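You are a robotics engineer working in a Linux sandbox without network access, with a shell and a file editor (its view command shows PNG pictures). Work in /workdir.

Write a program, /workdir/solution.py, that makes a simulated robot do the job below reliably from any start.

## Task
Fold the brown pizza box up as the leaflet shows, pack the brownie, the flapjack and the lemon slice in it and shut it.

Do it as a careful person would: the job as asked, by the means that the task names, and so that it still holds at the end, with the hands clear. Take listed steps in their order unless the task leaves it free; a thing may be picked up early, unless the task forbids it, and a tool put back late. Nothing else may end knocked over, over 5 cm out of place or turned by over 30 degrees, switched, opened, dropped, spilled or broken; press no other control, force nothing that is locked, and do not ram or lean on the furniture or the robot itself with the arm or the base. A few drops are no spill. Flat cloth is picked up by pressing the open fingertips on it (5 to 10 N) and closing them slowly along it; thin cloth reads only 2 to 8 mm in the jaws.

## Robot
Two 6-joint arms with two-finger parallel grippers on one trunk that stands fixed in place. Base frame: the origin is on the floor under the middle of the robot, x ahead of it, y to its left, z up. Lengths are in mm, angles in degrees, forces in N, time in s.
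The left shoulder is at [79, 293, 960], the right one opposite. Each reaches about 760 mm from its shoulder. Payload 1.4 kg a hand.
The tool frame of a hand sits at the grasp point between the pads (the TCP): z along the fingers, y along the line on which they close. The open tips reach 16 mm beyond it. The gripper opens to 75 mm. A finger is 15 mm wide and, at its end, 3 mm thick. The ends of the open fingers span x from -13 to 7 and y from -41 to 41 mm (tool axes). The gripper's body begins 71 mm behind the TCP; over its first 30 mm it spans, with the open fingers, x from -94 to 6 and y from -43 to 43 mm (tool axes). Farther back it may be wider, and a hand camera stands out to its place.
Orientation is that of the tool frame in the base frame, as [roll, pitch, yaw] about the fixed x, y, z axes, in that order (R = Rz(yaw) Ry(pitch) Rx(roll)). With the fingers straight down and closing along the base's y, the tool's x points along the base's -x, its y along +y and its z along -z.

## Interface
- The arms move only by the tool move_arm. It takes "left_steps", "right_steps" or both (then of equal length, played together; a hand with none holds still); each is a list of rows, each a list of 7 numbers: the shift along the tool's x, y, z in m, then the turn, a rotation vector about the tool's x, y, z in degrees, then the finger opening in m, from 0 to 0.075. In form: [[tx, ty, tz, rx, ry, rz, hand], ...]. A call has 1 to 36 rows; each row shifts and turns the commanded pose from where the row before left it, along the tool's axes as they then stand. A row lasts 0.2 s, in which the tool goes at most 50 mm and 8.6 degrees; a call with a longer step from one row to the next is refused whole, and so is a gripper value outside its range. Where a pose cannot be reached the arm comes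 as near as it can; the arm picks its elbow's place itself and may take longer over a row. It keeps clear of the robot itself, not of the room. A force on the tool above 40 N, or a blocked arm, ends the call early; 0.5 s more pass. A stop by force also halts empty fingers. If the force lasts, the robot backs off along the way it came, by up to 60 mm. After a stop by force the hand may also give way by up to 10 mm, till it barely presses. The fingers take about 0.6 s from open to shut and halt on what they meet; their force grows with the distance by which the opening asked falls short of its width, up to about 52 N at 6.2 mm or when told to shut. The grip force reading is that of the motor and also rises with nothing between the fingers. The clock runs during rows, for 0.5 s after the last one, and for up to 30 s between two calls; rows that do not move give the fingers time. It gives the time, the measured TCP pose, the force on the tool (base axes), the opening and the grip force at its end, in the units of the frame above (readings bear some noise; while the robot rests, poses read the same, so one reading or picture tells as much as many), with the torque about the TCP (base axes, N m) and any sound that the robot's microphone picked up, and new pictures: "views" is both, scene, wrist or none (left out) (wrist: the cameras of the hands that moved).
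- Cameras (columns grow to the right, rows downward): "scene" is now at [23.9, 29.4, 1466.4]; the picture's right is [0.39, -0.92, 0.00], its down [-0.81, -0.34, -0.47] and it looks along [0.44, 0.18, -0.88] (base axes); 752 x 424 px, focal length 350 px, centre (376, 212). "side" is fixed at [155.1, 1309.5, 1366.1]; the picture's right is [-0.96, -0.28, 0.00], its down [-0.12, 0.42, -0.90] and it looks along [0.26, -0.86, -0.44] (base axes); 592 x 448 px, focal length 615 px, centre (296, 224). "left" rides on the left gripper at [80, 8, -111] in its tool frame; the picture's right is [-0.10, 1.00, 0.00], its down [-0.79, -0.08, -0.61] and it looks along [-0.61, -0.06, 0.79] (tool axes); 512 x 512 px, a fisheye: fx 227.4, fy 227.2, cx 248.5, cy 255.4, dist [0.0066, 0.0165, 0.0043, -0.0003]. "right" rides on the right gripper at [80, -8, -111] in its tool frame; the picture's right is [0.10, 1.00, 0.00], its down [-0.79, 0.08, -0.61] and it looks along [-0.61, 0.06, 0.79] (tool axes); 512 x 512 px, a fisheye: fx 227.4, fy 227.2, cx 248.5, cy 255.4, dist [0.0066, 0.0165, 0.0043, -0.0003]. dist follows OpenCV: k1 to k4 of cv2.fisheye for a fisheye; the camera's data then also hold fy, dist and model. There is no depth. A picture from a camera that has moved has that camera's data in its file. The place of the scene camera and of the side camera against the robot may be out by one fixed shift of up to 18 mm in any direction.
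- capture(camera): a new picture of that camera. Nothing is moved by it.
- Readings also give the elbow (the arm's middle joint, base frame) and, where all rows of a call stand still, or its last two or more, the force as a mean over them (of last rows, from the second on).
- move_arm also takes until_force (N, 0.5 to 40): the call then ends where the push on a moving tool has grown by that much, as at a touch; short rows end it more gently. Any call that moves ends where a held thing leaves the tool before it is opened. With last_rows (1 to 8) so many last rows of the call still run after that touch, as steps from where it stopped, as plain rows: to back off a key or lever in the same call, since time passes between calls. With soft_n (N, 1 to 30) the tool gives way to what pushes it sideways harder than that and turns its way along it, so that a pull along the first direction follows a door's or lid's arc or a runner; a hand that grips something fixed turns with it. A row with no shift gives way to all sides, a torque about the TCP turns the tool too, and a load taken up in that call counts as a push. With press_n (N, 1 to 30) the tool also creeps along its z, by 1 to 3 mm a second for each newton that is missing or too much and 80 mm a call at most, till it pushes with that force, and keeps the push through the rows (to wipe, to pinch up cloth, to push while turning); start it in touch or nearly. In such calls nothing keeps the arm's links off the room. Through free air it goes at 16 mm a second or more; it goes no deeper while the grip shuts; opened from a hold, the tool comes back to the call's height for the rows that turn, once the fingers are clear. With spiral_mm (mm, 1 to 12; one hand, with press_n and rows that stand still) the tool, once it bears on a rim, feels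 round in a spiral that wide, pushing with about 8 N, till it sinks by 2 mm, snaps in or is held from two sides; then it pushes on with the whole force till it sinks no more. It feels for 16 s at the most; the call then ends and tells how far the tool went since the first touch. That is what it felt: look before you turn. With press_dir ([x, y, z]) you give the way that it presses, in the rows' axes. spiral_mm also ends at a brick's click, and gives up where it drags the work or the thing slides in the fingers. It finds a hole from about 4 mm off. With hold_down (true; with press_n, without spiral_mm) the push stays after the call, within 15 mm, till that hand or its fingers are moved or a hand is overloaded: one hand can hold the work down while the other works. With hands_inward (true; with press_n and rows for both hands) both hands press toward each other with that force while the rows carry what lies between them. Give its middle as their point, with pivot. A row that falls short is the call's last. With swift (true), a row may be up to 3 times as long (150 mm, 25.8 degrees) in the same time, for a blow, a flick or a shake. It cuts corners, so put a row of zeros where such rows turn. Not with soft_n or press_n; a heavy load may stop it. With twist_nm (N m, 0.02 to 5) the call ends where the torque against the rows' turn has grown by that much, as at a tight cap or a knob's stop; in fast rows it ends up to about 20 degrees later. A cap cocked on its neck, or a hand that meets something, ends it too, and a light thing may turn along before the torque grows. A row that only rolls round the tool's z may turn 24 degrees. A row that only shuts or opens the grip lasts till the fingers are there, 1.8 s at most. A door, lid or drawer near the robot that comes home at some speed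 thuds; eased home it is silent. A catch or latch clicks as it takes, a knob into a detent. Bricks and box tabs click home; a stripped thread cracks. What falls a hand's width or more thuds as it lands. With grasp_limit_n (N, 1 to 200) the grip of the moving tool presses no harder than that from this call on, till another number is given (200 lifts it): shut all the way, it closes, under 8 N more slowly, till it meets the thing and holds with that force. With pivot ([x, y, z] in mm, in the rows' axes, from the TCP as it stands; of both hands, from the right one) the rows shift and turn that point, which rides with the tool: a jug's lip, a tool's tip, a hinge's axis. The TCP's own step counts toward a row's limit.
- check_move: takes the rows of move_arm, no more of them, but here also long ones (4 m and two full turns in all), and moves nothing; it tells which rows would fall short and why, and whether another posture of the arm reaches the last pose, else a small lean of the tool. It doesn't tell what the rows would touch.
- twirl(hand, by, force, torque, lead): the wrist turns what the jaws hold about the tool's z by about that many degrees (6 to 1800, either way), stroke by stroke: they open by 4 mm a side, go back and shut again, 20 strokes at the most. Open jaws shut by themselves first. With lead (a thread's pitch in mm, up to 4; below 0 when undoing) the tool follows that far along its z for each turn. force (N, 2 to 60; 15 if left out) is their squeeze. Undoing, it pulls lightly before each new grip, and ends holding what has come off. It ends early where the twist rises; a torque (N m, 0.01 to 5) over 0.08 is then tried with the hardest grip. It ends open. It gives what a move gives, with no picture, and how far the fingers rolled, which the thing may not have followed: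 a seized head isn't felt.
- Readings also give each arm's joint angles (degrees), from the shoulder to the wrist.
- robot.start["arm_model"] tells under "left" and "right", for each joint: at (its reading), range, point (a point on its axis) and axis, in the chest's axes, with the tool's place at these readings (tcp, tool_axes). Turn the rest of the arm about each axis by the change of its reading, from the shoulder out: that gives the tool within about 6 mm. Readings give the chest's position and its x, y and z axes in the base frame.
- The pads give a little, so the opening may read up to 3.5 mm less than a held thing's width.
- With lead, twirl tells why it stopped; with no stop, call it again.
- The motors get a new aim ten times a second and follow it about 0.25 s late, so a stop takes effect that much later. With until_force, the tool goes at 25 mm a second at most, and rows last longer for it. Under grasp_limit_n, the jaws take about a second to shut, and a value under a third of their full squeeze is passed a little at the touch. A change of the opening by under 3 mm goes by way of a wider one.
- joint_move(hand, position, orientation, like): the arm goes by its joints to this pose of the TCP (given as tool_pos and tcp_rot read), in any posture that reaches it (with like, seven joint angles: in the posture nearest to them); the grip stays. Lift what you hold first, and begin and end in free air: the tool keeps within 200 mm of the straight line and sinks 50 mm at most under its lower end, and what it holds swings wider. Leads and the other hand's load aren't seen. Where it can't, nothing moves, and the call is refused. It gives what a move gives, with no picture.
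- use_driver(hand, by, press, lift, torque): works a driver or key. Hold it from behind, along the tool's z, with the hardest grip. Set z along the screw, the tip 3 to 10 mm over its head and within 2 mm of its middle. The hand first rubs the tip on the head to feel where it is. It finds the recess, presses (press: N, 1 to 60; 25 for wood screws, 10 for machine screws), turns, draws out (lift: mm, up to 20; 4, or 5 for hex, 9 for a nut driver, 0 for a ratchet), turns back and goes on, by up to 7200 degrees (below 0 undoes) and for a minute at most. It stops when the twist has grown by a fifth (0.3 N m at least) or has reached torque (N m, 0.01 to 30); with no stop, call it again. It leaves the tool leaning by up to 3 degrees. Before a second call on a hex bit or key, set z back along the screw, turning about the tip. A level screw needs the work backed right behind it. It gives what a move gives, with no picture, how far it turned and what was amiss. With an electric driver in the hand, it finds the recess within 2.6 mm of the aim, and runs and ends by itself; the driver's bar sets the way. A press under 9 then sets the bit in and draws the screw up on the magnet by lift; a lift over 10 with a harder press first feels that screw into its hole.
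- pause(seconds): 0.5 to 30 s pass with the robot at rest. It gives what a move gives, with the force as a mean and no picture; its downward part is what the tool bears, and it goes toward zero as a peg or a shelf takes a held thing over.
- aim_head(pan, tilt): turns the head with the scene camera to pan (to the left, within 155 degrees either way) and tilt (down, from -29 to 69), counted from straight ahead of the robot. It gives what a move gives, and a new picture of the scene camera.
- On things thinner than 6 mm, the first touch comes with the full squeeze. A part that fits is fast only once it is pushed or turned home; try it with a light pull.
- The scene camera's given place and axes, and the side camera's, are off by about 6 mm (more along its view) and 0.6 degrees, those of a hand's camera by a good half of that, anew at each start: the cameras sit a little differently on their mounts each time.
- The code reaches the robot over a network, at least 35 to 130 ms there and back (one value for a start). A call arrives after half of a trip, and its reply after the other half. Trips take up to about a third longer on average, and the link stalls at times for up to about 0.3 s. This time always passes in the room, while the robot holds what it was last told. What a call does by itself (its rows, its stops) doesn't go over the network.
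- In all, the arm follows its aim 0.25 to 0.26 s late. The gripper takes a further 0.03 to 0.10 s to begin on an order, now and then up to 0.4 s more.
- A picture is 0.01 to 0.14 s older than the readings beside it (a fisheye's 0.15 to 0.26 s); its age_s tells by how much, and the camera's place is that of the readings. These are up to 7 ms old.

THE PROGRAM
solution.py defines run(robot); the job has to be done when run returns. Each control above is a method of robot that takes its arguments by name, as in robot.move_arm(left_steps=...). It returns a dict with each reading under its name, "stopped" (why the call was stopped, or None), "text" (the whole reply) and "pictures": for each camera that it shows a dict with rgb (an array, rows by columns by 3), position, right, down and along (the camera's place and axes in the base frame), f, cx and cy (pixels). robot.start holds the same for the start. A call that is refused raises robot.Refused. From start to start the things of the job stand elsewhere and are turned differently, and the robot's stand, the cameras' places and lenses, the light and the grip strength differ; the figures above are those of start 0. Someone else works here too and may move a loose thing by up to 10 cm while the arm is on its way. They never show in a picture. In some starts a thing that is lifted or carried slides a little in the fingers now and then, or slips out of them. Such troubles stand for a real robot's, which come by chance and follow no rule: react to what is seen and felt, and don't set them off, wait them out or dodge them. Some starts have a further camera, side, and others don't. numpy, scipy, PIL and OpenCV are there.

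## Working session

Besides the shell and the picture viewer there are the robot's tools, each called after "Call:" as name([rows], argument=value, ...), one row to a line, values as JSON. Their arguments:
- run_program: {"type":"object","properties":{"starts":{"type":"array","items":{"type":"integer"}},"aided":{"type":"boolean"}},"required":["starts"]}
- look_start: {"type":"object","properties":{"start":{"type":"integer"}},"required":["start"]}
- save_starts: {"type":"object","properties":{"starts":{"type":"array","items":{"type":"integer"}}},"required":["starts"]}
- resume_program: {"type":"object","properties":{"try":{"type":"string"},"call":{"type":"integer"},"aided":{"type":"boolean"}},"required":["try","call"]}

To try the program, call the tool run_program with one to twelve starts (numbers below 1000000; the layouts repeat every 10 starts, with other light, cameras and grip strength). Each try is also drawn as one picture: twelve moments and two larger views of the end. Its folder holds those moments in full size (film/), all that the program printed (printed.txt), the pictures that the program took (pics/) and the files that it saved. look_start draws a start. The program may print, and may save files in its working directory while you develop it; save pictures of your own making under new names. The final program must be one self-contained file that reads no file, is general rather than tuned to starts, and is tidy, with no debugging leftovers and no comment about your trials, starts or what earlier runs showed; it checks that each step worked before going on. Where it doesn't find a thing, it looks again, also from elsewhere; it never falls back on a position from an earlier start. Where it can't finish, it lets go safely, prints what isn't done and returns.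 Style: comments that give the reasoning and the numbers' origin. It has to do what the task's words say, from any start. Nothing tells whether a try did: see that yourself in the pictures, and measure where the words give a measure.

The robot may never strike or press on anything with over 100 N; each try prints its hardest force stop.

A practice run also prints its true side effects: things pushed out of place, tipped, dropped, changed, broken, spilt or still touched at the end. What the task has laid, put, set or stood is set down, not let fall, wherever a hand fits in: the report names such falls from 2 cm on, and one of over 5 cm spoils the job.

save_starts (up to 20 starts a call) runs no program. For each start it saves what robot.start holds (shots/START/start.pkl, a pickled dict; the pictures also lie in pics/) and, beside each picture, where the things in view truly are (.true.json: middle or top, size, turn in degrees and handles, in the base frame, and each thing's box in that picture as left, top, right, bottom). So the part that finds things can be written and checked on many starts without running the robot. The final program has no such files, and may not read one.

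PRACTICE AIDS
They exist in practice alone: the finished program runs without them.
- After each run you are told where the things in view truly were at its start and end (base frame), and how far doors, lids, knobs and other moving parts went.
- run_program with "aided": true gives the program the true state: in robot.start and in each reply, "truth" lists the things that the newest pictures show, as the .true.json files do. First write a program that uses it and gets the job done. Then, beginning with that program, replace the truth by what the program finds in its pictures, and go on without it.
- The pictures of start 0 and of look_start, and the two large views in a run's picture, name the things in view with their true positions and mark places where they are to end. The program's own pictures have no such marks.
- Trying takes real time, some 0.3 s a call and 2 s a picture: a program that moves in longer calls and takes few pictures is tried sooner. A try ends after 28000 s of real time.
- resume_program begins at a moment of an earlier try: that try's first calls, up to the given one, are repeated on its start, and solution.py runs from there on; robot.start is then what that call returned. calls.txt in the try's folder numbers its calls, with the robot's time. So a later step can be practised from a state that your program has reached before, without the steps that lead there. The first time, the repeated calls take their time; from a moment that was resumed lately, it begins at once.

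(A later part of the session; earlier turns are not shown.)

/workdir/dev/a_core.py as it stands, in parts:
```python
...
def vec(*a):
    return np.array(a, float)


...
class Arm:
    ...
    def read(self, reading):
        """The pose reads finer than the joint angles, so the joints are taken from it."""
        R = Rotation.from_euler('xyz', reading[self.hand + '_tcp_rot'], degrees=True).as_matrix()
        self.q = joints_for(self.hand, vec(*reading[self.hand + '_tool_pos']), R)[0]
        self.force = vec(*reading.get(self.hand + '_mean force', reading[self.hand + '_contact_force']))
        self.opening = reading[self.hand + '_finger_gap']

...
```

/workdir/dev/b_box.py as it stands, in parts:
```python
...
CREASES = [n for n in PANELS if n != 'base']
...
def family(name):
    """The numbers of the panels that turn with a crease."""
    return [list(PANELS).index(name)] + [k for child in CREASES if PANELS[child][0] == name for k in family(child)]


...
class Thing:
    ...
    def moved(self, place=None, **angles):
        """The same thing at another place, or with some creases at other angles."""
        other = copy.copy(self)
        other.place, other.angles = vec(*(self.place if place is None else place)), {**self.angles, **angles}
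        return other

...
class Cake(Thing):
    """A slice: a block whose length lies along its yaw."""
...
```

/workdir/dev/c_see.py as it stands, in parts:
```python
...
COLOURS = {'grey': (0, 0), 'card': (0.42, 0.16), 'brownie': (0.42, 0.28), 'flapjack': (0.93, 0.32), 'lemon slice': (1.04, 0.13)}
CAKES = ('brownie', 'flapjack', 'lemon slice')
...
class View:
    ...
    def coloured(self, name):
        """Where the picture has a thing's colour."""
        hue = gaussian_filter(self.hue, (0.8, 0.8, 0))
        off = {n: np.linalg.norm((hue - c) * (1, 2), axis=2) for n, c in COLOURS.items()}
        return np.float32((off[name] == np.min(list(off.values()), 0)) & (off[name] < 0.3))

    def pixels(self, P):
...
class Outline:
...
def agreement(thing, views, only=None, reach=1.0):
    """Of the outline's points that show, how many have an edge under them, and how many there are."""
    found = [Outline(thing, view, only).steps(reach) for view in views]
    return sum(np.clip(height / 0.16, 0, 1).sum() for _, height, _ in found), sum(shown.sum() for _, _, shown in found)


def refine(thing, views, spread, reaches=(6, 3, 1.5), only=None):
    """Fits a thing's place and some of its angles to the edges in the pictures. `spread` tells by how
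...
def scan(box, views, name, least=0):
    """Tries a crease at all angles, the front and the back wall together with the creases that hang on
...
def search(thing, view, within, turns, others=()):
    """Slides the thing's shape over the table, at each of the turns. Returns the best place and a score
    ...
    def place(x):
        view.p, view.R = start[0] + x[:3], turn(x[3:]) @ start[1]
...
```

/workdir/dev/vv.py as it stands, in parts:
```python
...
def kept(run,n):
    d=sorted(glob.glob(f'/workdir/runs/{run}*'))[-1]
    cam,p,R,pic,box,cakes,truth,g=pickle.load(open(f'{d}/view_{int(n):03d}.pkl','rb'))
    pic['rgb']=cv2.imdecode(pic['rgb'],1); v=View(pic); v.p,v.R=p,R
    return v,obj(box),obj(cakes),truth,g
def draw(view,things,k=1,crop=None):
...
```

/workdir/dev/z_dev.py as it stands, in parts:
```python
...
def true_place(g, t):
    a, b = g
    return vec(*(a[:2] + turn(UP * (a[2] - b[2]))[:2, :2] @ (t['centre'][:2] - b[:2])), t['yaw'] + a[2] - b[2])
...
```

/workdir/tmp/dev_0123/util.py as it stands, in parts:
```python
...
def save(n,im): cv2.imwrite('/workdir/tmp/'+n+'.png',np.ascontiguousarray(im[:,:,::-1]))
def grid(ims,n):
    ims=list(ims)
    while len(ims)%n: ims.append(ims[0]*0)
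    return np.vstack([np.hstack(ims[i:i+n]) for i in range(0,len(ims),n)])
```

```bash
cd /workdir; ./lg 075_start40 190 | sed -n '/MARK K5/,/MARK K6/p' | grep -v 'fit \|MARK [bf]e' | cut -c1-175 | head -70; ./lg 075_start41 190 | sed -n '/MARK K5/,/MARK G/p' | grep -v 'fit \|MARK [bf]e'
```

```text
== MARK K5 call 222 t 516
 confirm [-1.2 -0.9 -0.1] [-1.2 -1.1 -0.1] [233, 239, 222]
 231 engaged r at [-12.6 -207. 0.2] miss [-0.6 3.6 1.7] F [-1.8 -11. 5.8] gap 0
 232 lifted r at [-12.8 -193.5 43.1] miss [-0.8 -0.1 -4.1] F [-4.1 -11.9 3.6] gap 0
 bears 63.1
 234 under r at [-13. -208.8 0.6] miss [-1. 1.8 2.1] F [-6.2 -8. 2.6] gap 0
 235 second r at [-12.5 -165. 68.2] miss [-0.5 1.1 -0.6] F [-1.2 -3.2 -1.4] gap 0
 bears 26.9
 236 up r at [-11.2 -94.5 93.1] miss [0.8 6.5 4.1] F [-6.1 -5.8 0.4] gap 0
== MARK G call 236 t 547.1
 237 30 grip 0.1 gap 22.9 tips [-11.9 -90.1 80.5] [-12.3 -68.3 87.7] F [4.7 3.7 1.5]
 238 60 grip 1.8 gap 49.1 tips [-15.7 -128.4 49.9] [-14.2 -83. 68.3] F [0.2 -4.7 8.1]
!! locking the front wall the finger slipped off the inner wall
V 242 look [409. 136.1 1.8] err [-0.4 -4.1 -0.1] front 8/34 top 35/31 inner 59/1 side+ 87/86 fe+ 89/87 be+ 87/86 side- 91/86 fe- 88/89 be- 83/89
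 confirm [-1.8 11.7 -0.9] [-1.8 11.7 -0.9] [237, 237, 124]
 247 slid l at [9. 132.1 2.3] miss [1. 4.1 0.9] F [-3.1 2.5 8.9] gap 0.1
 247 slid r at [-51.2 -153. -0.1] miss [-11.2 17. -1.5] F [2.4 5.4 6.4] gap 0.2
V 251 look [409.1 138.1 0.7] err [-3.4 -34.1 1.8] front 20/12 top 35/21 inner 50/-2 side+ 80/86 fe+ 89/87 be+ 87/86 side- 93/86 fe- 77/89 be- 83/89
 confirm [-0.8 36. -2.7] [-1.7 20.3 -3.] [244, 123, 86]
!! sliding the box the box has been moved
V 258 look [412.5 175.7 -1.1] err [0.1 3.5 0.1] front -21/12 top 35/21 inner 50/-2 side+ 86/86 fe+ 89/87 be+ 88/86 side- 87/86 fe- 89/89 be- 81/89
 confirm [-0.6 -2.1 -0.1] [-0.6 -2.1 -0.1] [236, 236, 232]
 263 slid l at [14.2 122.6 2.5] miss [6.2 -5.4 1.] F [-3.6 1.2 8.3] gap 0.2
 263 slid r at [-49.9 -165.6 2.5] miss [-9.9 4.4 1.1] F [2.6 3.9 7.7] gap 0.2
V 267 look [420.6 110.1 2.7] err [2.3 1.9 -0.1] front 14/10 top 34/12 inner 49/-1 side+ 86/86 fe+ 87/87 be+ 88/87 side- 86/86 fe- 89/89 be- 82/89
 confirm [-1.1 -0.3 0.2] [-1.1 -0.3 0.2] [206, 206, 196]
 # 273 [right hand out of reach, approached as far as the arm can row 8 (row 8 the arm would meet the other arm; short by 14 mm and 2 degrees)]
!! locking the front wall a move was cut short right hand out of reach, approached as far as the arm can row 8 (row 8 the arm would meet the other arm; short by 14 mm and 2 de
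 # 274 [left hand out of reach, approached as far as the arm can row 1 (row 1 the arm would meet the other arm; short by 20 mm and 1 degrees)]
!! drawing back a move was cut short left hand out of reach, approached as far as the arm can row 1 (row 1 the arm would meet the other arm; short by 20 mm and 1 degrees)
V 278 look [410. 109.5 2.7] err [-0.3 -1.7 -0.1] front 13/11 top -5/12 inner 16/-1 side+ 87/86 fe+ 89/87 be+ 90/87 side- 90/86 fe- 90/89 be- 86/89
 confirm [-0.2 2.6 -0.] [-0.2 2.6 -0.] [263, 263, 246]
 # 282 [stopped in row 13 (left hand) the force on the tool passed its limit at 41 N (the readings are from after the stop); the commanded pose is now the measured one]
 ## [left_tool_pos [368.4, 168.8, 758.6], left_contact_force [-0.5, -1.5, 6.7], left_finger_gap 69.8, left_joint angles [23, 39.4, 0, 105.2, 35.2, 89.5, -1.6], right_tool_pos 
!! locking the front wall a move was cut short stopped in row 13 (left hand) the force on the tool passed its limit at 41 N (the readings are from after the stop); the command
V 285 look [403.8 109.9 3.5] err [-0.5 -2.3 -0.3] front 13/12 top -8/12 inner 18/-1 side+ 87/86 fe+ 88/87 be+ 90/87 side- 82/81 fe- 84/89 be- 80/79
 confirm [1. 3.1 0.2] [1. 3. 0.2] [199, 197, 170]
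 291 under r at [-12.4 -203.1 0.5] miss [-0.4 7.5 2.] F [-6.4 -6.2 2.7] gap 0
 292 second r at [-6.7 -147.4 70.6] miss [5.3 18.6 1.9] F [-0.7 -0.3 -2.4] gap 0
 bears 8.4
 293 up r at [-8.4 -96.6 91.1] miss [3.6 4.5 2.1] F [-4.8 -5.6 -1.1] gap 0
== MARK G call 293 t 712.9
 294 30 grip 0.2 gap 22.9 tips [-12.6 -94. 78.9] [-12.8 -72.2 85.8] F [3.6 2.4 0.8]
 295 60 grip 1 gap 49.7 tips [-15.6 -106.7 51.6] [-15.7 -62.2 73.8] F [0. 0. 5.6]
 296 90 grip 1.6 gap 60.1 tips [-14.5 -108.2 30.7] [-14.1 -54. 56.9] F [-3.4 -2.5 6.1]
 299 120 grip 0.6 gap 41.6 tips [-12.8 -94.8 28.9] [-13.1 -54.5 39.4] F [-4.2 -3. 4.9]
 # 300 [stopped in row 5 (right hand) the held thing left the tool; the commanded pose is now the measured one]
 302 150 grip 2.4 gap 27.8 tips [-13.9 -92.9 22.8] [-14.1 -65.2 25.3] F [-3. -2.1 3.9]
 303 low grip 11.2 gap 33.8 tips [-19.6 -99.5 2.3] [-19.6 -65.7 2.4] F [-4. -6.2 6.7]
 304 squeezed grip 52.1 gap 8.7 tips [-17.4 -92.5 4.6] [-17.4 -83.8 4.7] F [4.8 5.4 -1.1]
== MARK H call 304 t 733.8
 # 307 [heard click, click]
 307 high grip 52.4 gap 8.9 tips [-20.1 -94.5 25.4] [-20.1 -85.6 25.6] F [0.7 1.4 -0.7]
T 308 ([401, 112, 744], 5, 1) {front 89.6, top 80.2, inner 100.2}
 309 borne grip 51.8 gap 8.9 tips [-22.6 -95.5 22.2] [-22.7 -86.6 22.4] F [2.9 3.2 12.5]
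T 310 ([400, 111, 744], 5, 1) {front 89.6, top 80.2, inner 100.2}
 311 slid grip 16.9 gap 9.1 tips [-25.6 -95.1 1.4] [-25.7 -86. 1.7] F [0.4 0. 20.4]
T 312 ([400, 111, 744], 5, 2) {front 89.6, top 85.6, inner 94.9}
T 316 open ([399, 116, 742], 5, 0) {front 89.5, top 85.2, inner 94}
V 319 look [400.6 119. 4.6] err [1.2 1.7 -0.3] front 90/90 top 80/85 inner 100/94 back 2/0 lid -2/0 side+ 90/89 fe+ 90/90 be+ 90/85 side- 90/89 fe- 90/90 be- 90/79
== MARK K6 call 320 t 760.5
== MARK K5 call 199 t 462.1
 confirm [-1.7 -0.2 -0.1] [-1.7 -0.2 -0.1] [236, 235, 225]
 208 engaged r at [-11.2 -206.9 -0.3] miss [0.8 3.7 1.1] F [-6.9 -12.6 3.3] gap 0.1
 209 lifted r at [-11.5 -132.2 43.7] miss [0.5 61.3 -3.5] F [-5.5 -2.5 1.8] gap 0.1
 bears 1.8
 211 under r at [-13.7 -208.6 -0.3] miss [-1.7 2. 1.1] F [-6.3 -7.4 1.9] gap 0.1
 212 second r at [-12.1 -144. 68.2] miss [-0.1 22. -0.5] F [-0.3 -0.1 -3.2] gap 0.1
 bears 3.8
 217 engaged r at [-8.1 -206.4 -0.1] miss [3.9 4.2 1.3] F [-2.2 -10. 4.4] gap 0.1
 218 lifted r at [-11. -130.7 43.2] miss [1. 62.8 -4.] F [-6.4 -3.5 0.9] gap 0.1
 bears 0.4
 220 under r at [-11.9 -208.2 -0.2] miss [0.1 2.4 1.2] F [-3.3 -5. 5.] gap 0.1
 221 second r at [-8.8 -145.6 69.7] miss [3.2 20.4 0.9] F [-0.4 0. -2.6] gap 0.1
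 bears 5.4
 228 engaged r at [-12.7 -206.6 -0.4] miss [-0.7 4. 1.] F [-4.6 -12. 4.3] gap 0.1
 229 lifted r at [-12.5 -191.3 44.4] miss [-0.5 2.2 -2.8] F [-6. -13.1 3.] gap 0.1
 bears 58.9
 231 under r at [-14.5 -207.8 -0.4] miss [-2.5 2.8 1.] F [-3.5 -5.4 4.] gap 0.1
 232 second r at [-14.1 -171.2 66.2] miss [-2.1 -5.2 -2.6] F [0.3 -4.1 -0.5] gap 0.1
 bears 29.9
 233 up r at [-12.7 -95.9 93.1] miss [-0.7 5.2 4.1] F [-5.4 -6.2 1.3] gap 0.1
== MARK G call 233 t 535
```

```bash
cd /workdir/dev; cat vv.py v6.py; ls ../runs/075_start40 | grep view | tr '\n' ' '; python3 vv.py 075_start40 241 250
```

```text
# vv.py RUN n n n ... : draws kept views with the model of that moment
exec(''.join(open('/workdir/dev/'+f).read() for f in ['a_core.py','b_box.py','c_see.py','d_job0.py','z_dev.py']))
import glob,sys
from util import save,grid
LOG=print
def kept(run,n):
    d=sorted(glob.glob(f'/workdir/runs/{run}*'))[-1]
    cam,p,R,pic,box,cakes,truth,g=pickle.load(open(f'{d}/view_{int(n):03d}.pkl','rb'))
    pic['rgb']=cv2.imdecode(pic['rgb'],1); v=View(pic); v.p,v.R=p,R
    return v,obj(box),obj(cakes),truth,g
def draw(view,things,k=1,crop=None):
    im=(255*(view.rgb/np.percentile(view.rgb,99)).clip(0,1)**.8).astype(np.uint8)
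    im=cv2.resize(im,None,fx=k,fy=k,interpolation=cv2.INTER_CUBIC)
    for t in things:
        L=Outline(t,view); f,h,s=L.steps(1.5)
        for uv,hh,ss in zip(L.uv,h,s): cv2.circle(im,tuple(((uv+.5)*k-.5).round().astype(int).tolist()),0 if k<2 else 1,(0,255,0) if hh>.1 else (255,0,0) if ss else (0,0,255),-1)
    if 'dist' in view.lens: im=im[::-1,::-1]
    else: im=im[:,120:632]; im=np.pad(im,((0,88),(0,0),(0,0))) if k==1 else im
    return np.ascontiguousarray(im if crop is None else im[crop[1]*k:crop[3]*k,crop[0]*k:crop[2]*k])
if __name__=='__main__' and sys.argv[0]=='vv.py':
    ims=[]
    for n in sys.argv[2:]:
        v,b,c,t,g=kept(sys.argv[1],n); im=draw(v,[b]); cv2.putText(im,n,(3,14),0,.5,(255,255,0),1); ims.append(im)
    save('a',grid(ims,min(3,len(ims))))
# offline: scans on all looks of a batch
exec(open('vv.py').read().split("if __name__")[0])
import re,time
from multiprocessing import Pool
LOG=lambda *a:None
def one(a):
    run,n,stage=a
    v,b,c,t,g=kept(run,n); j=object.__new__(Eyes)
    if stage==4: un=[k for k in CREASES if 'ear' in k]; b=b.moved(**{k:t[k]['now'] for k in un if k in t})
    if stage==7: un=['wing+','wing-','flap']
    if stage==8: un=[]; b=b.moved(back=35,lid=10,flap=68,**{'wing+':89,'wing-':89})
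    j.box=b; t0=time.time(); r=j.fit_box([v],un)
    if r is None: return run,n,None
    names=un+(['side+','side-'] if stage==4 else ['back','lid'])
    return run[-2:],n,stage,(r.place-true_place(g,t['box'])).round().tolist(),' '.join('%d/%s'%(r.angles[k],round(t[k]['now']) if k in t else '') for k in names),round(time.time()-t0,1)
jobs=[]
for d in sorted(glob.glob(f'/workdir/runs/{sys.argv[1]}_*')):
    st=0
    for l in open(d+'/log.txt'):
        m=re.search(r'MARK K(\d+)',l)
        if m: st=int(m[1])
        m=re.match(r'V (\d+) (look|lid)',l)
        if m and st==int(sys.argv[2]):
            n=int(m[1])
            while not glob.glob(f'{d}/view_{n:03d}.pkl'): n-=1
            jobs.append((d.split('/')[-1],n,st))
for r in Pool(4).map(one,jobs[::int(sys.argv[3])]): print(*r)
view_004.pkl view_006.pkl view_008.pkl view_010.pkl view_013.pkl view_015.pkl view_017.pkl view_019.pkl view_022.pkl view_024.pkl view_026.pkl view_028.pkl view_047.pkl view_049.pkl view_055.pkl view_058.pkl view_064.pkl view_067.pkl view_069.pkl view_071.pkl view_073.pkl view_075.pkl view_077.pkl view_079.pkl view_081.pkl view_084.pkl view_086.pkl view_088.pkl view_090.pkl view_092.pkl view_094.pkl view_096.pkl view_098.pkl view_101.pkl view_124.pkl view_128.pkl view_150.pkl view_153.pkl view_159.pkl view_162.pkl view_168.pkl view_171.pkl view_195.pkl view_198.pkl view_221.pkl view_224.pkl view_242.pkl view_245.pkl view_251.pkl view_254.pkl view_258.pkl view_261.pkl view_267.pkl view_270.pkl view_278.pkl view_281.pkl view_285.pkl view_288.pkl view_319.pkl view_323.pkl view_340.pkl view_343.pkl view_355.pkl view_358.pkl view_366.pkl view_368.pkl view_380.pkl view_393.pkl view_396.pkl view_409.pkl view_415.pkl view_418.pkl view_420.pkl view_422.pkl view_424.pkl view_439.pkl view_442.pkl view_444.pkl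 view_458.pkl view_468.pkl view_471.pkl view_486.pkl view_495.pkl view_498.pkl view_505.pkl view_508.pkl view_510.pkl view_521.pkl view_524.pkl view_526.pkl view_539.pkl view_546.pkl view_549.pkl view_560.pkl view_569.pkl view_591.pkl Traceback (most recent call last):
  File "/workdir/dev/vv.py", line 23, in <module>
    v,b,c,t,g=kept(sys.argv[1],n); im=draw(v,[b]); cv2.putText(im,n,(3,14),0,.5,(255,255,0),1); ims.append(im)
              ~~~~^^^^^^^^^^^^^^^
  File "/workdir/dev/vv.py", line 8, in kept
    cam,p,R,pic,box,cakes,truth,g=pickle.load(open(f'{d}/view_{int(n):03d}.pkl','rb'))
                                              ~~~~^^^^^^^^^^^^^^^^^^^^^^^^^^^^^^^^^^^
FileNotFoundError: [Errno 2] No such file or directory: '/workdir/runs/075_start40/view_241.pkl'
```

```bash
cd /workdir/dev; cat > v7.py <<'E'
exec(open('vv.py').read().split("if __name__")[0])
ims=[]
for run,n in (('075_start40',242),('075_start40',251),('075_start44',231)):
    v,b,c,t,g=kept(run,n)
    tr=b.moved(true_place(g,t['box']),**{k:t[k]['now'] for k in CREASES if k in t})
    tr2=refine(tr,[v],{'place':(5,5,3)},(8,4,2))
    print(n,tr.place,tr2.place,[agreement(tr2,[v],family('front'),r) for r in (1.5,4)])
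    s=scan(tr2,[v],'front'); print('  scan',[round(s.angles[k]) for k in('front','top','inner')],agreement(s,[v],family('front'),1.5),s.place)
    ims.append(draw(v,[tr2],2,(100,150,420,450)))
save('a',grid(ims,3))
E
python3 v7.py
```

```text
242 [409.41 140.2    1.86] [409.01 139.     1.72] [(69.0, 71), (69.0, 71)]
  scan [9, 40, 53] (110.397934, 138) [409.06 135.35   1.73]
251 [412.49 172.2   -1.14] [413.95 173.28  -1.17] [(44.0, 44), (44.0, 44)]
  scan [17, -13, 24] (45.0, 45) [413.92 173.48  -1.23]
231 [420.39 111.42   4.22] [421.89 109.92   3.47] [(56.0, 56), (56.0, 56)]
  scan [3, 15, 29] (57.0, 57) [421.88 109.28   3.48]
```

View /workdir/tmp/a.png

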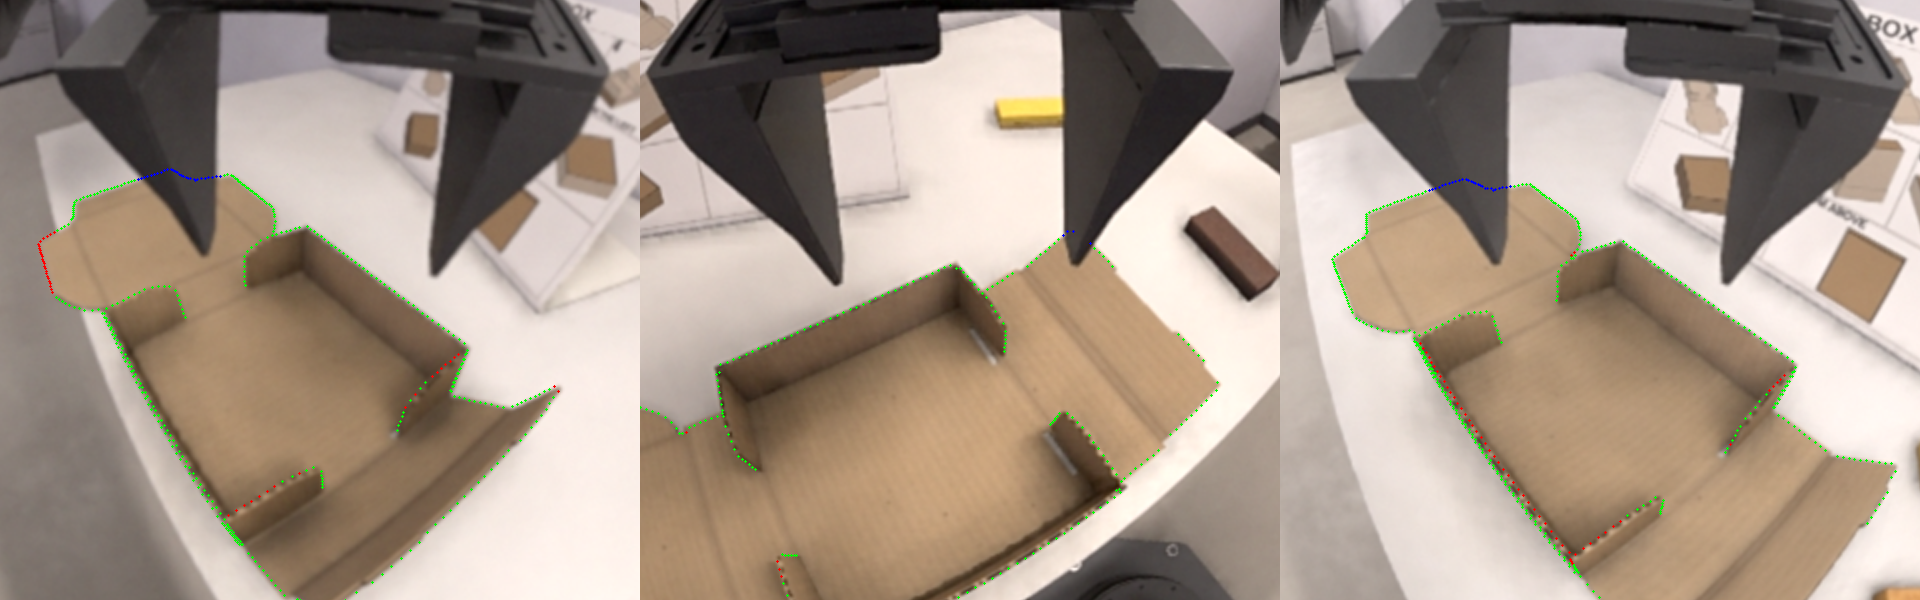

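```bash
cd /workdir; ./lg 075_start56 150 | sed -n '/MARK K3/,$p' | grep -v 'fit \|confirm' | head -48; echo; for d in runs/07[25]_*; do echo "${d#runs/} $(sed -n '/MARK K3/,/MARK K4/p' $d/log.txt | grep -E ' (over|home) [lr]|^V.*side' | head -6 | sed -E 's/ +/ /g; s/\[ /[/g; s/ F \[.*//; s/^V.*err \[[^]]*\]//; s/ (front|back|lid|flap|fe.|be.) -?[0-9]*\/-?[0-9]*//g; s/ [rl] at \[[^]]*\]//; s/^ [0-9]+ //; s/\.[0-9]*//g; s/miss //' | cut -c1-40 | tr '\n' ';')"; done
```

```text
== MARK K3 call 68 t 124.3
 72 slid l at [6.1 121.8 0.8] miss [-1.9 -6.2 -0.7] F [0.3 -1.9 6.] gap 0.1
 72 slid r at [-43. -165.8 2.2] miss [-3. 4.2 -1.1] F [3.3 -0.7 7.3] gap 0.1
V 76 look [422.3 126.6 37.6] err [-1.4 1.4 -0.4] 
 86 engaged r at [-144.1 -75.8 -1.7] miss [3.7 -3.8 -0.2] F [-11.6 0.6 4.] gap 0.1
 87 lifted r at [-55. -78.4 50.8] miss [80.1 -6.4 12.3] F [-6.9 1. 0.2] gap 0.1
 bears 0.8
 89 under r at [-105.7 -72.2 9.2] miss [42.1 -0.2 10.6] F [-2.9 -0.8 0.1] gap 0.1
 90 second r at [-76.4 -72.5 52.9] miss [50.7 -0.5 20.4] F [-6.8 -0.2 0.] gap 0.1
 bears 1.7
 97 engaged r at [-141.5 -74.4 -1.8] miss [6.3 -2.4 -0.4] F [-9.7 -0.9 4.2] gap 0.1
 98 lifted r at [-57.8 -75.6 48.8] miss [77.3 -3.6 10.2] F [-6. 0.1 0.1] gap 0.1
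 bears 1.1
 100 under r at [-142. -73.3 -0.9] miss [5.8 -1.3 0.5] F [-9. -1.2 2.] gap 0.1
 101 second r at [-77.1 -73.9 51.] miss [50. -1.9 18.4] F [-5.6 -0.1 1.2] gap 0.1
 bears -0.1
 108 engaged r at [-141. -75. -1.6] miss [6.8 -3. -0.1] F [-14.4 0.5 3.] gap 0.1
 109 lifted r at [-131.5 -74.4 27.9] miss [3.6 -2.4 -10.6] F [-15.1 1.7 0.9] gap 0.1
 bears 70.1
 111 under r at [-140.5 -73.1 0.2] miss [7.3 -1.1 1.7] F [-7.9 -0.2 2.8] gap 0.1
 112 second r at [-126.2 -73.8 29.5] miss [0.8 -1.8 -3.] F [-11.3 0. -0.5] gap 0.1
 bears 45.9
 113 over r at [-67.5 -73. 40.3] miss [3.1 -1. 2.] F [-9.7 0.2 3.9] gap 0.1
 118 home r at [-76. -73.5 15.8] miss [-19. -1.5 -9.4] F [-9.9 -0.3 7.] gap 0.1
V 125 look [426.9 130.5 38.4] err [1.3 3.3 0.4] side- 78/77 be- 2/0
 132 over r at [-51.7 -70.7 42.9] miss [23.3 1.3 2.2] F [-7.9 -0.1 1.8] gap 0.1
 133 home r at [-49.7 -71.4 13.7] miss [7.4 0.6 -11.4] F [-7.3 0.1 1.5] gap 0.1
V 140 look [428. 129.9 38.5] err [2.3 2.7 0.5] side- 64/64 be- -8/0
 147 over r at [-51.4 -69.6 39.3] miss [21.5 2.4 -0.4] F [-6.6 0.2 0.7] gap 0.1
 148 home r at [-50.8 -71.1 11.8] miss [6.3 0.9 -13.3] F [-7.7 0.6 1.6] gap 0.1
V 155 look [426.9 130. 38.4] err [1.2 2.8 0.4] side- 67/66 be- 4/0
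 162 over r at [-51.1 -70.9 40.5] miss [20.1 1.1 1.8] F [-8.2 0.1 0.] gap 0.1
 163 home r at [-50.4 -71.6 14.] miss [6.6 0.4 -11.2] F [-7.6 0.8 0.] gap 0.1
V 170 look [426.6 130. 38.4] err [1. 2.8 0.4] side- 65/64 be- -8/0
 177 over r at [-50.7 -70.4 40.9] miss [21.9 1.6 1.4] F [-6.4 -0.5 0.5] gap 0.1
 178 home r at [-52.5 -70.7 12.7] miss [4.6 1.3 -12.5] F [-8.3 -0.2 1.1] gap 0.1
V 185 look [427.2 129.4 38.4] err [1.6 3.3 0.4] side- 68/67 be- -8/0
!! fold the sides up raising a side did not work

072_start30 over [4 -1 1];home [2 -1 3 ]; side- 87/87;over [-6 -0 -5];home [0 -0 1]; side+ 87/87 side- 87/86;
072_start31 over [3 -1 -1];home [1 -1 1]; side- 85/85;over [-8 -0 -5];home [-0 -0 1]; side+ 85/85 side- 85/85;
072_start32 over [10 1 2];home [6 0 5]; side- 87/86;over [-6 0 -2];home [-1 1 1]; side+ 86/85 side- 86/86;
072_start33 over [2 -0 0 ];home [1 -0 2]; side- 86/86;over [-6 3 -3];home [0 2 1]; side+ 83/84 side- 86/86;
072_start34 over [9 -1 1];home [5 -1 5 ]; side- 87/86;over [-6 0 -2];home [-0 0 2]; side+ 85/85 side- 87/86;
072_start35 over [3 -1 0];home [1 -1 2]; side- 85/84;over [-2 2 -4];home [2 2 0]; side+ 86/85 side- 83/82;
072_start36 over [3 -4 0];home [2 -4 2]; side- 85/84;over [-8 0 -5];home [-0 0 1]; side+ 86/85 side- 83/83;
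072_start37 over [5 -0 0];home [3 -1 3 ]; side- 87/86;over [-6 2 -2];home [-1 2 2]; side+ 86/86 side- 87/86;
072_start38 over [2 -0 -0];home [0 -1 1]; side- 86/86;over [-4 1 -2];home [-0 1 1]; side+ 84/84 side- 86/85;
072_start39 over [7 -0 1];home [4 -0 4]; side- 85/84;over [-7 2 -5];home [0 2 0]; side+ 86/85 side- 80/80;
075_start40 over [5 -1 0];home [1 -3 3]; side- 86/86;over [-6 2 -4];home [0 2 2]; side+ 86/86 side- 86/86;
075_start41 over [1 2 0];home [-0 1 2]; side- 85/85;over [-6 -0 -6];home [1 -0 1]; side+ 84/84 side- 85/84;
075_start42 over [4 0 0];home [2 -0 2]; side- 86/86; side- 86/86;over [-4 -0 -3];home [0 -0 1];
075_start43 over [4 -1 0];home [2 -1 2]; side- 86/86; side- 86/86;over [-4 -1 -3 ];home [0 -1 0];
075_start44 over [7 -2 0];home [3 -2 3]; side- 85/85;over [-6 1 -2];home [-1 1 1]; side+ 84/84 side- 86/85;
075_start45 over [4 -2 -0];home [0 -2 2 ]; side- 86/86;over [-7 0 -2];home [-1 0 2]; side+ 85/85 side- 86/86;
075_start46 over [10 -0 3 ];home [6 -0 5]; side- 86/86;over [-6 1 -3];home [-1 1 1]; side+ 84/84 side- 86/86;
075_start47 over [8 -0 -0];home [3 -1 3]; side- 86/86;over [-4 -0 -1];home [0 0 2]; side+ 84/85 side- 86/86;
075_start48 over [6 -0 0];home [4 -1 3]; side- 85/85;over [-8 0 -3];home [-1 -0 2]; side+ 86/86 side- 85/85;
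075_start49 
075_start55 over [1 -1 0];home [0 -2 2 ]; side- 86/85;over [-5 0 -5];home [1 0 0]; side+ 84/84 side- 86/85;
075_start56 over [3 -1 2 ];home [-19 -1 -9]; side- 78/77;over [23 1 2];home [7 0 -11]; side- 64/64;
```

```bash
cd /workdir/dev; cat > v8.py <<'E'
# scores of cake searches over the whole table: true and best false
exec(open('vv.py').read().split("if __name__")[0])
import re
from multiprocessing import Pool
LOG=lambda *a:None
def one(a):
    run,n,edge,end=a
    v,b,c,t,g=kept(run,n); low,high=vec(edge,end),vec(780,330); o=[]
    for name in CAKES:
        if name not in t or t[name]['centre'][2]>752: continue
        true=Cake(name,*true_place(g,t[name])); any_=Cake(name,*(low+high)/2,0)
        s,sc=search(any_,v,(high-low)/2,np.arange(-90,90,10))
        f,fc=search(any_,v,(high-low)/2,np.arange(-90,90,10),[true])
        o.append((name,sc,np.linalg.norm(s.place[:2]-true.place[:2]),fc,run,n,'dist' in v.lens))
    return o
jobs=[]
for d in sorted(glob.glob(f'/workdir/runs/07[25]_*')):
    L=open(d+'/log.txt').read(); m=re.search(r'edges (\S+) (\S+)',L)
    ns=[int(x) for x in re.findall(r'V (\d+) found',L)]
    k8=re.search(r'MARK K8 call (\d+)',L)
    pick=ns[:1]+[n for n in ns if k8 and n>int(k8[1])][:1]
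    if '55' in d[-2:]: pick+=sorted(int(f[-7:-4]) for f in glob.glob(d+'/view_*'))[-4:]
    jobs+=[(d.split('/')[-1],n,float(m[1]),float(m[2])) for n in pick]
R=[x for r in Pool(4).map(one,jobs) for x in r]
for name in CAKES:
    r=[x for x in R if x[0]==name]
    print(name,len(r),'true',np.round(np.sort([x[1] for x in r if x[2]<20])[:8]*100),'false',np.round(np.sort([x[3] for x in r])[-8:]*100))
    for x in r:
        if x[2]>8 or x[1]<.55: print('    %.2f %.0f %.2f'%x[1:4],*x[4:])
E
time python3 v8.py
```

```text
brownie 43 true [47. 55. 56. 56. 66. 66. 67. 68.] false [36. 38. 38. 39. 40. 42. 47. 51.]
    0.69 11 0.29 072_start37 370 False
    0.49 20 0.31 075_start55 363 True
    0.47 18 0.38 075_start55 365 True
    0.55 11 0.15 075_start55 367 True
flapjack 43 true [70. 73. 73. 73. 74. 74. 75. 76.] false [17. 17. 17. 18. 18. 19. 29. 30.]
    0.78 8 0.12 075_start45 358 False
    0.73 9 0.11 075_start55 357 False
    0.73 9 0.11 075_start55 361 False
    0.53 25 0.16 075_start55 363 True
    0.14 25 0.11 075_start55 365 True
    0.12 407 0.12 075_start55 367 True
lemon slice 43 true [40. 46. 47. 47. 48. 74. 75. 77.] false [14. 14. 14. 14. 15. 15. 15. 15.]
    0.75 8 0.12 072_start31 326 False
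    0.81 9 0.12 072_start32 318 False
    0.84 10 0.15 072_start37 370 False
    0.77 8 0.12 072_start39 349 False
    0.78 8 0.13 075_start41 22 False
    0.80 9 0.12 075_start42 314 False
    0.46 9 0.09 075_start55 357 False
    0.47 9 0.09 075_start55 361 False
    0.48 6 0.09 075_start55 363 True
    0.47 6 0.11 075_start55 365 True
    0.40 12 0.12 075_start55 367 True
real	0m21.947s
user	0m39.267s
sys	0m3.498s
```

```bash
cd /workdir/dev; cat > v9.py <<'E'
exec(open('vv.py').read().split("if __name__")[0])
ims=[]
for run,n in (('075_start55',357),('075_start55',363),('075_start55',365)):
    v,b,c,t,g=kept(run,n)
    T=[Cake(k,*true_place(g,t[k])) for k in CAKES if k in t]; print(n,[(x.name,x.place,t[x.name]['centre'][2],t[x.name]['tilt']) for x in T])
    u=v.pixels(vec(475,-200,750)).astype(int); r=50 if 'dist' not in v.lens else 100
    im=(255*(v.rgb/np.percentile(v.rgb,99)).clip(0,1)**.8).astype(np.uint8)
    cl=np.zeros_like(im)
    for k,col in zip(COLOURS,((128,128,128),(200,160,100),(90,30,30),(255,120,0),(255,255,0))): cl[v.coloured(k)>0]=col
    for a in (im,cl): ims.append(cv2.resize(a[max(u[1]-r,0):u[1]+r,max(u[0]-r,0):u[0]+r],(300,300),interpolation=cv2.INTER_NEAREST))
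save('a',grid(ims,6))
E
python3 v9.py; cd ..; ./lg 075_start55 170 | sed -n '/MARK K1 /,/MARK K2/p;/MARK K8/,$p' | head -50
```

```text
357 [('brownie', array([ 480.46, -164.97,   -5.43]), 750.0, 0), ('flapjack', array([ 354.01, -221.24,  178.57]), 750.0, 0), ('lemon slice', array([ 471.99, -218.06,  179.57]), 750.0, 0)]
363 [('brownie', array([ 480.46, -164.97,   -5.43]), 750.0, 0), ('flapjack', array([ 354.01, -221.24,  178.57]), 750.0, 0), ('lemon slice', array([ 471.99, -218.06,  179.57]), 750.0, 0)]
365 [('brownie', array([ 480.46, -164.97,   -5.43]), 750.0, 0), ('flapjack', array([ 354.01, -221.24,  178.57]), 750.0, 0), ('lemon slice', array([ 471.99, -218.06,  179.57]), 750.0, 0)]
== MARK K1 call 19 t 35.9
 cake brownie 0.78
V 22 found brownie [408.8 -145.6 -4.1] err [-0.7 -0.9 -1.1]
 cake flapjack 0.76
V 24 found flapjack [395.4 -20.2 -52.9] err [0. -1.2 1.2]
 cake lemon slice 0.87
V 26 found lemon slice [526.9 -37.7 -19.9] err [-0.9 -1. -0.8]
clear [flapjack, lemon slice] [(flapjack, False, array([352., -220., 0.])), (lemon slice, True, array([522. , -160. , -19.9]))]
 cake flapjack 0.78
V 28 hover flapjack [386.3 -23.1 -53.9] err [-9.1 -4.1 0.1]
 33 round r at [-198.3 -277.5 7.8] miss [-0.5 -0.2 1.2] F [0.1 0.2 2.9] gap 63.6
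 34 cake grip 16 gap 39.9 tips [-179.7 -271.7 6.3] [-218.3 -281.7 6.2] F [-1.4 -0.4 2.8]
 38 laid grip 16.1 gap 39.9 tips [-328.2 -449.3 9.3] [-313.2 -412.3 9.2] F [-1.1 -0.9 8.3]
 cake flapjack 0.81
V 43 found flapjack [359.6 -220.2 -1.5] err [-0.2 -1.5 -0.5]
clear [lemon slice] [(lemon slice, True, array([522. , -160. , -19.9]))]
 cake lemon slice 0.63
V 45 hover lemon slice [527. -45.7 -19.5] err [-0.7 -8.9 -0.5]
 51 drawn r at [-123.1 -449.3 24.7] miss [3. -6. 4.6] F [4.5 0.9 3.6] gap 0
 cake lemon slice 0.83
V 55 found lemon slice [532.7 -152.1 -31.6] err [0.1 -0.4 -1.5]
clear [lemon slice] [(lemon slice, False, array([472., -220., 0.]))]
 cake lemon slice 0.72
V 57 hover lemon slice [527.5 -161.5 -30.6] err [-5.1 -9.8 -0.6]
 62 round r at [-129.7 -436.4 6.] miss [-0.9 0.9 -0.6] F [-0.4 -0.9 2.1] gap 63.8
 63 cake grip 15.6 gap 39.7 tips [-146.2 -449.5 4.] [-114.7 -425.4 3.9] F [-0.6 -0.8 3.2]
 69 laid grip 15.7 gap 39.7 tips [-216.7 -493.7 4.6] [-201.6 -457. 4.7] F [-0.1 -1.3 3.2]
 cake lemon slice 0.69
V 74 found lemon slice [476.9 -214.3 -2.2] err [-0.8 0.3 -2.2]
clear [] []
== MARK K2 call 74 t 130.3
== MARK K8 call 348 t 818.4
 fit 415 497
 fit 415 497
V 354 look [429.7 7.8 22.5] err [1. -1.8 -0.] front 90/90 top 80/80 inner 100/99 back 36/ lid 7/ flap 68/68 side+ 90/89 fe+ 90/90 be+ 90/87 wing+ 89/ side- 90/89 fe- 90/9
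 cake brownie 0.55
V 357 found brownie [478. -166. -6.7] err [-2.5 -1.1 -1.3]
 cake flapjack 0.73
V 359 found flapjack [351.1 -221.2 -2.4] err [-2.9 0.1 -0.9]
 cake lemon slice 0.47
 cake lemon slice 0.48
 cake lemon slice 0.47
 cake lemon slice 0.41
!! pack the cakes the lemon slice is nowhere to be seen
```

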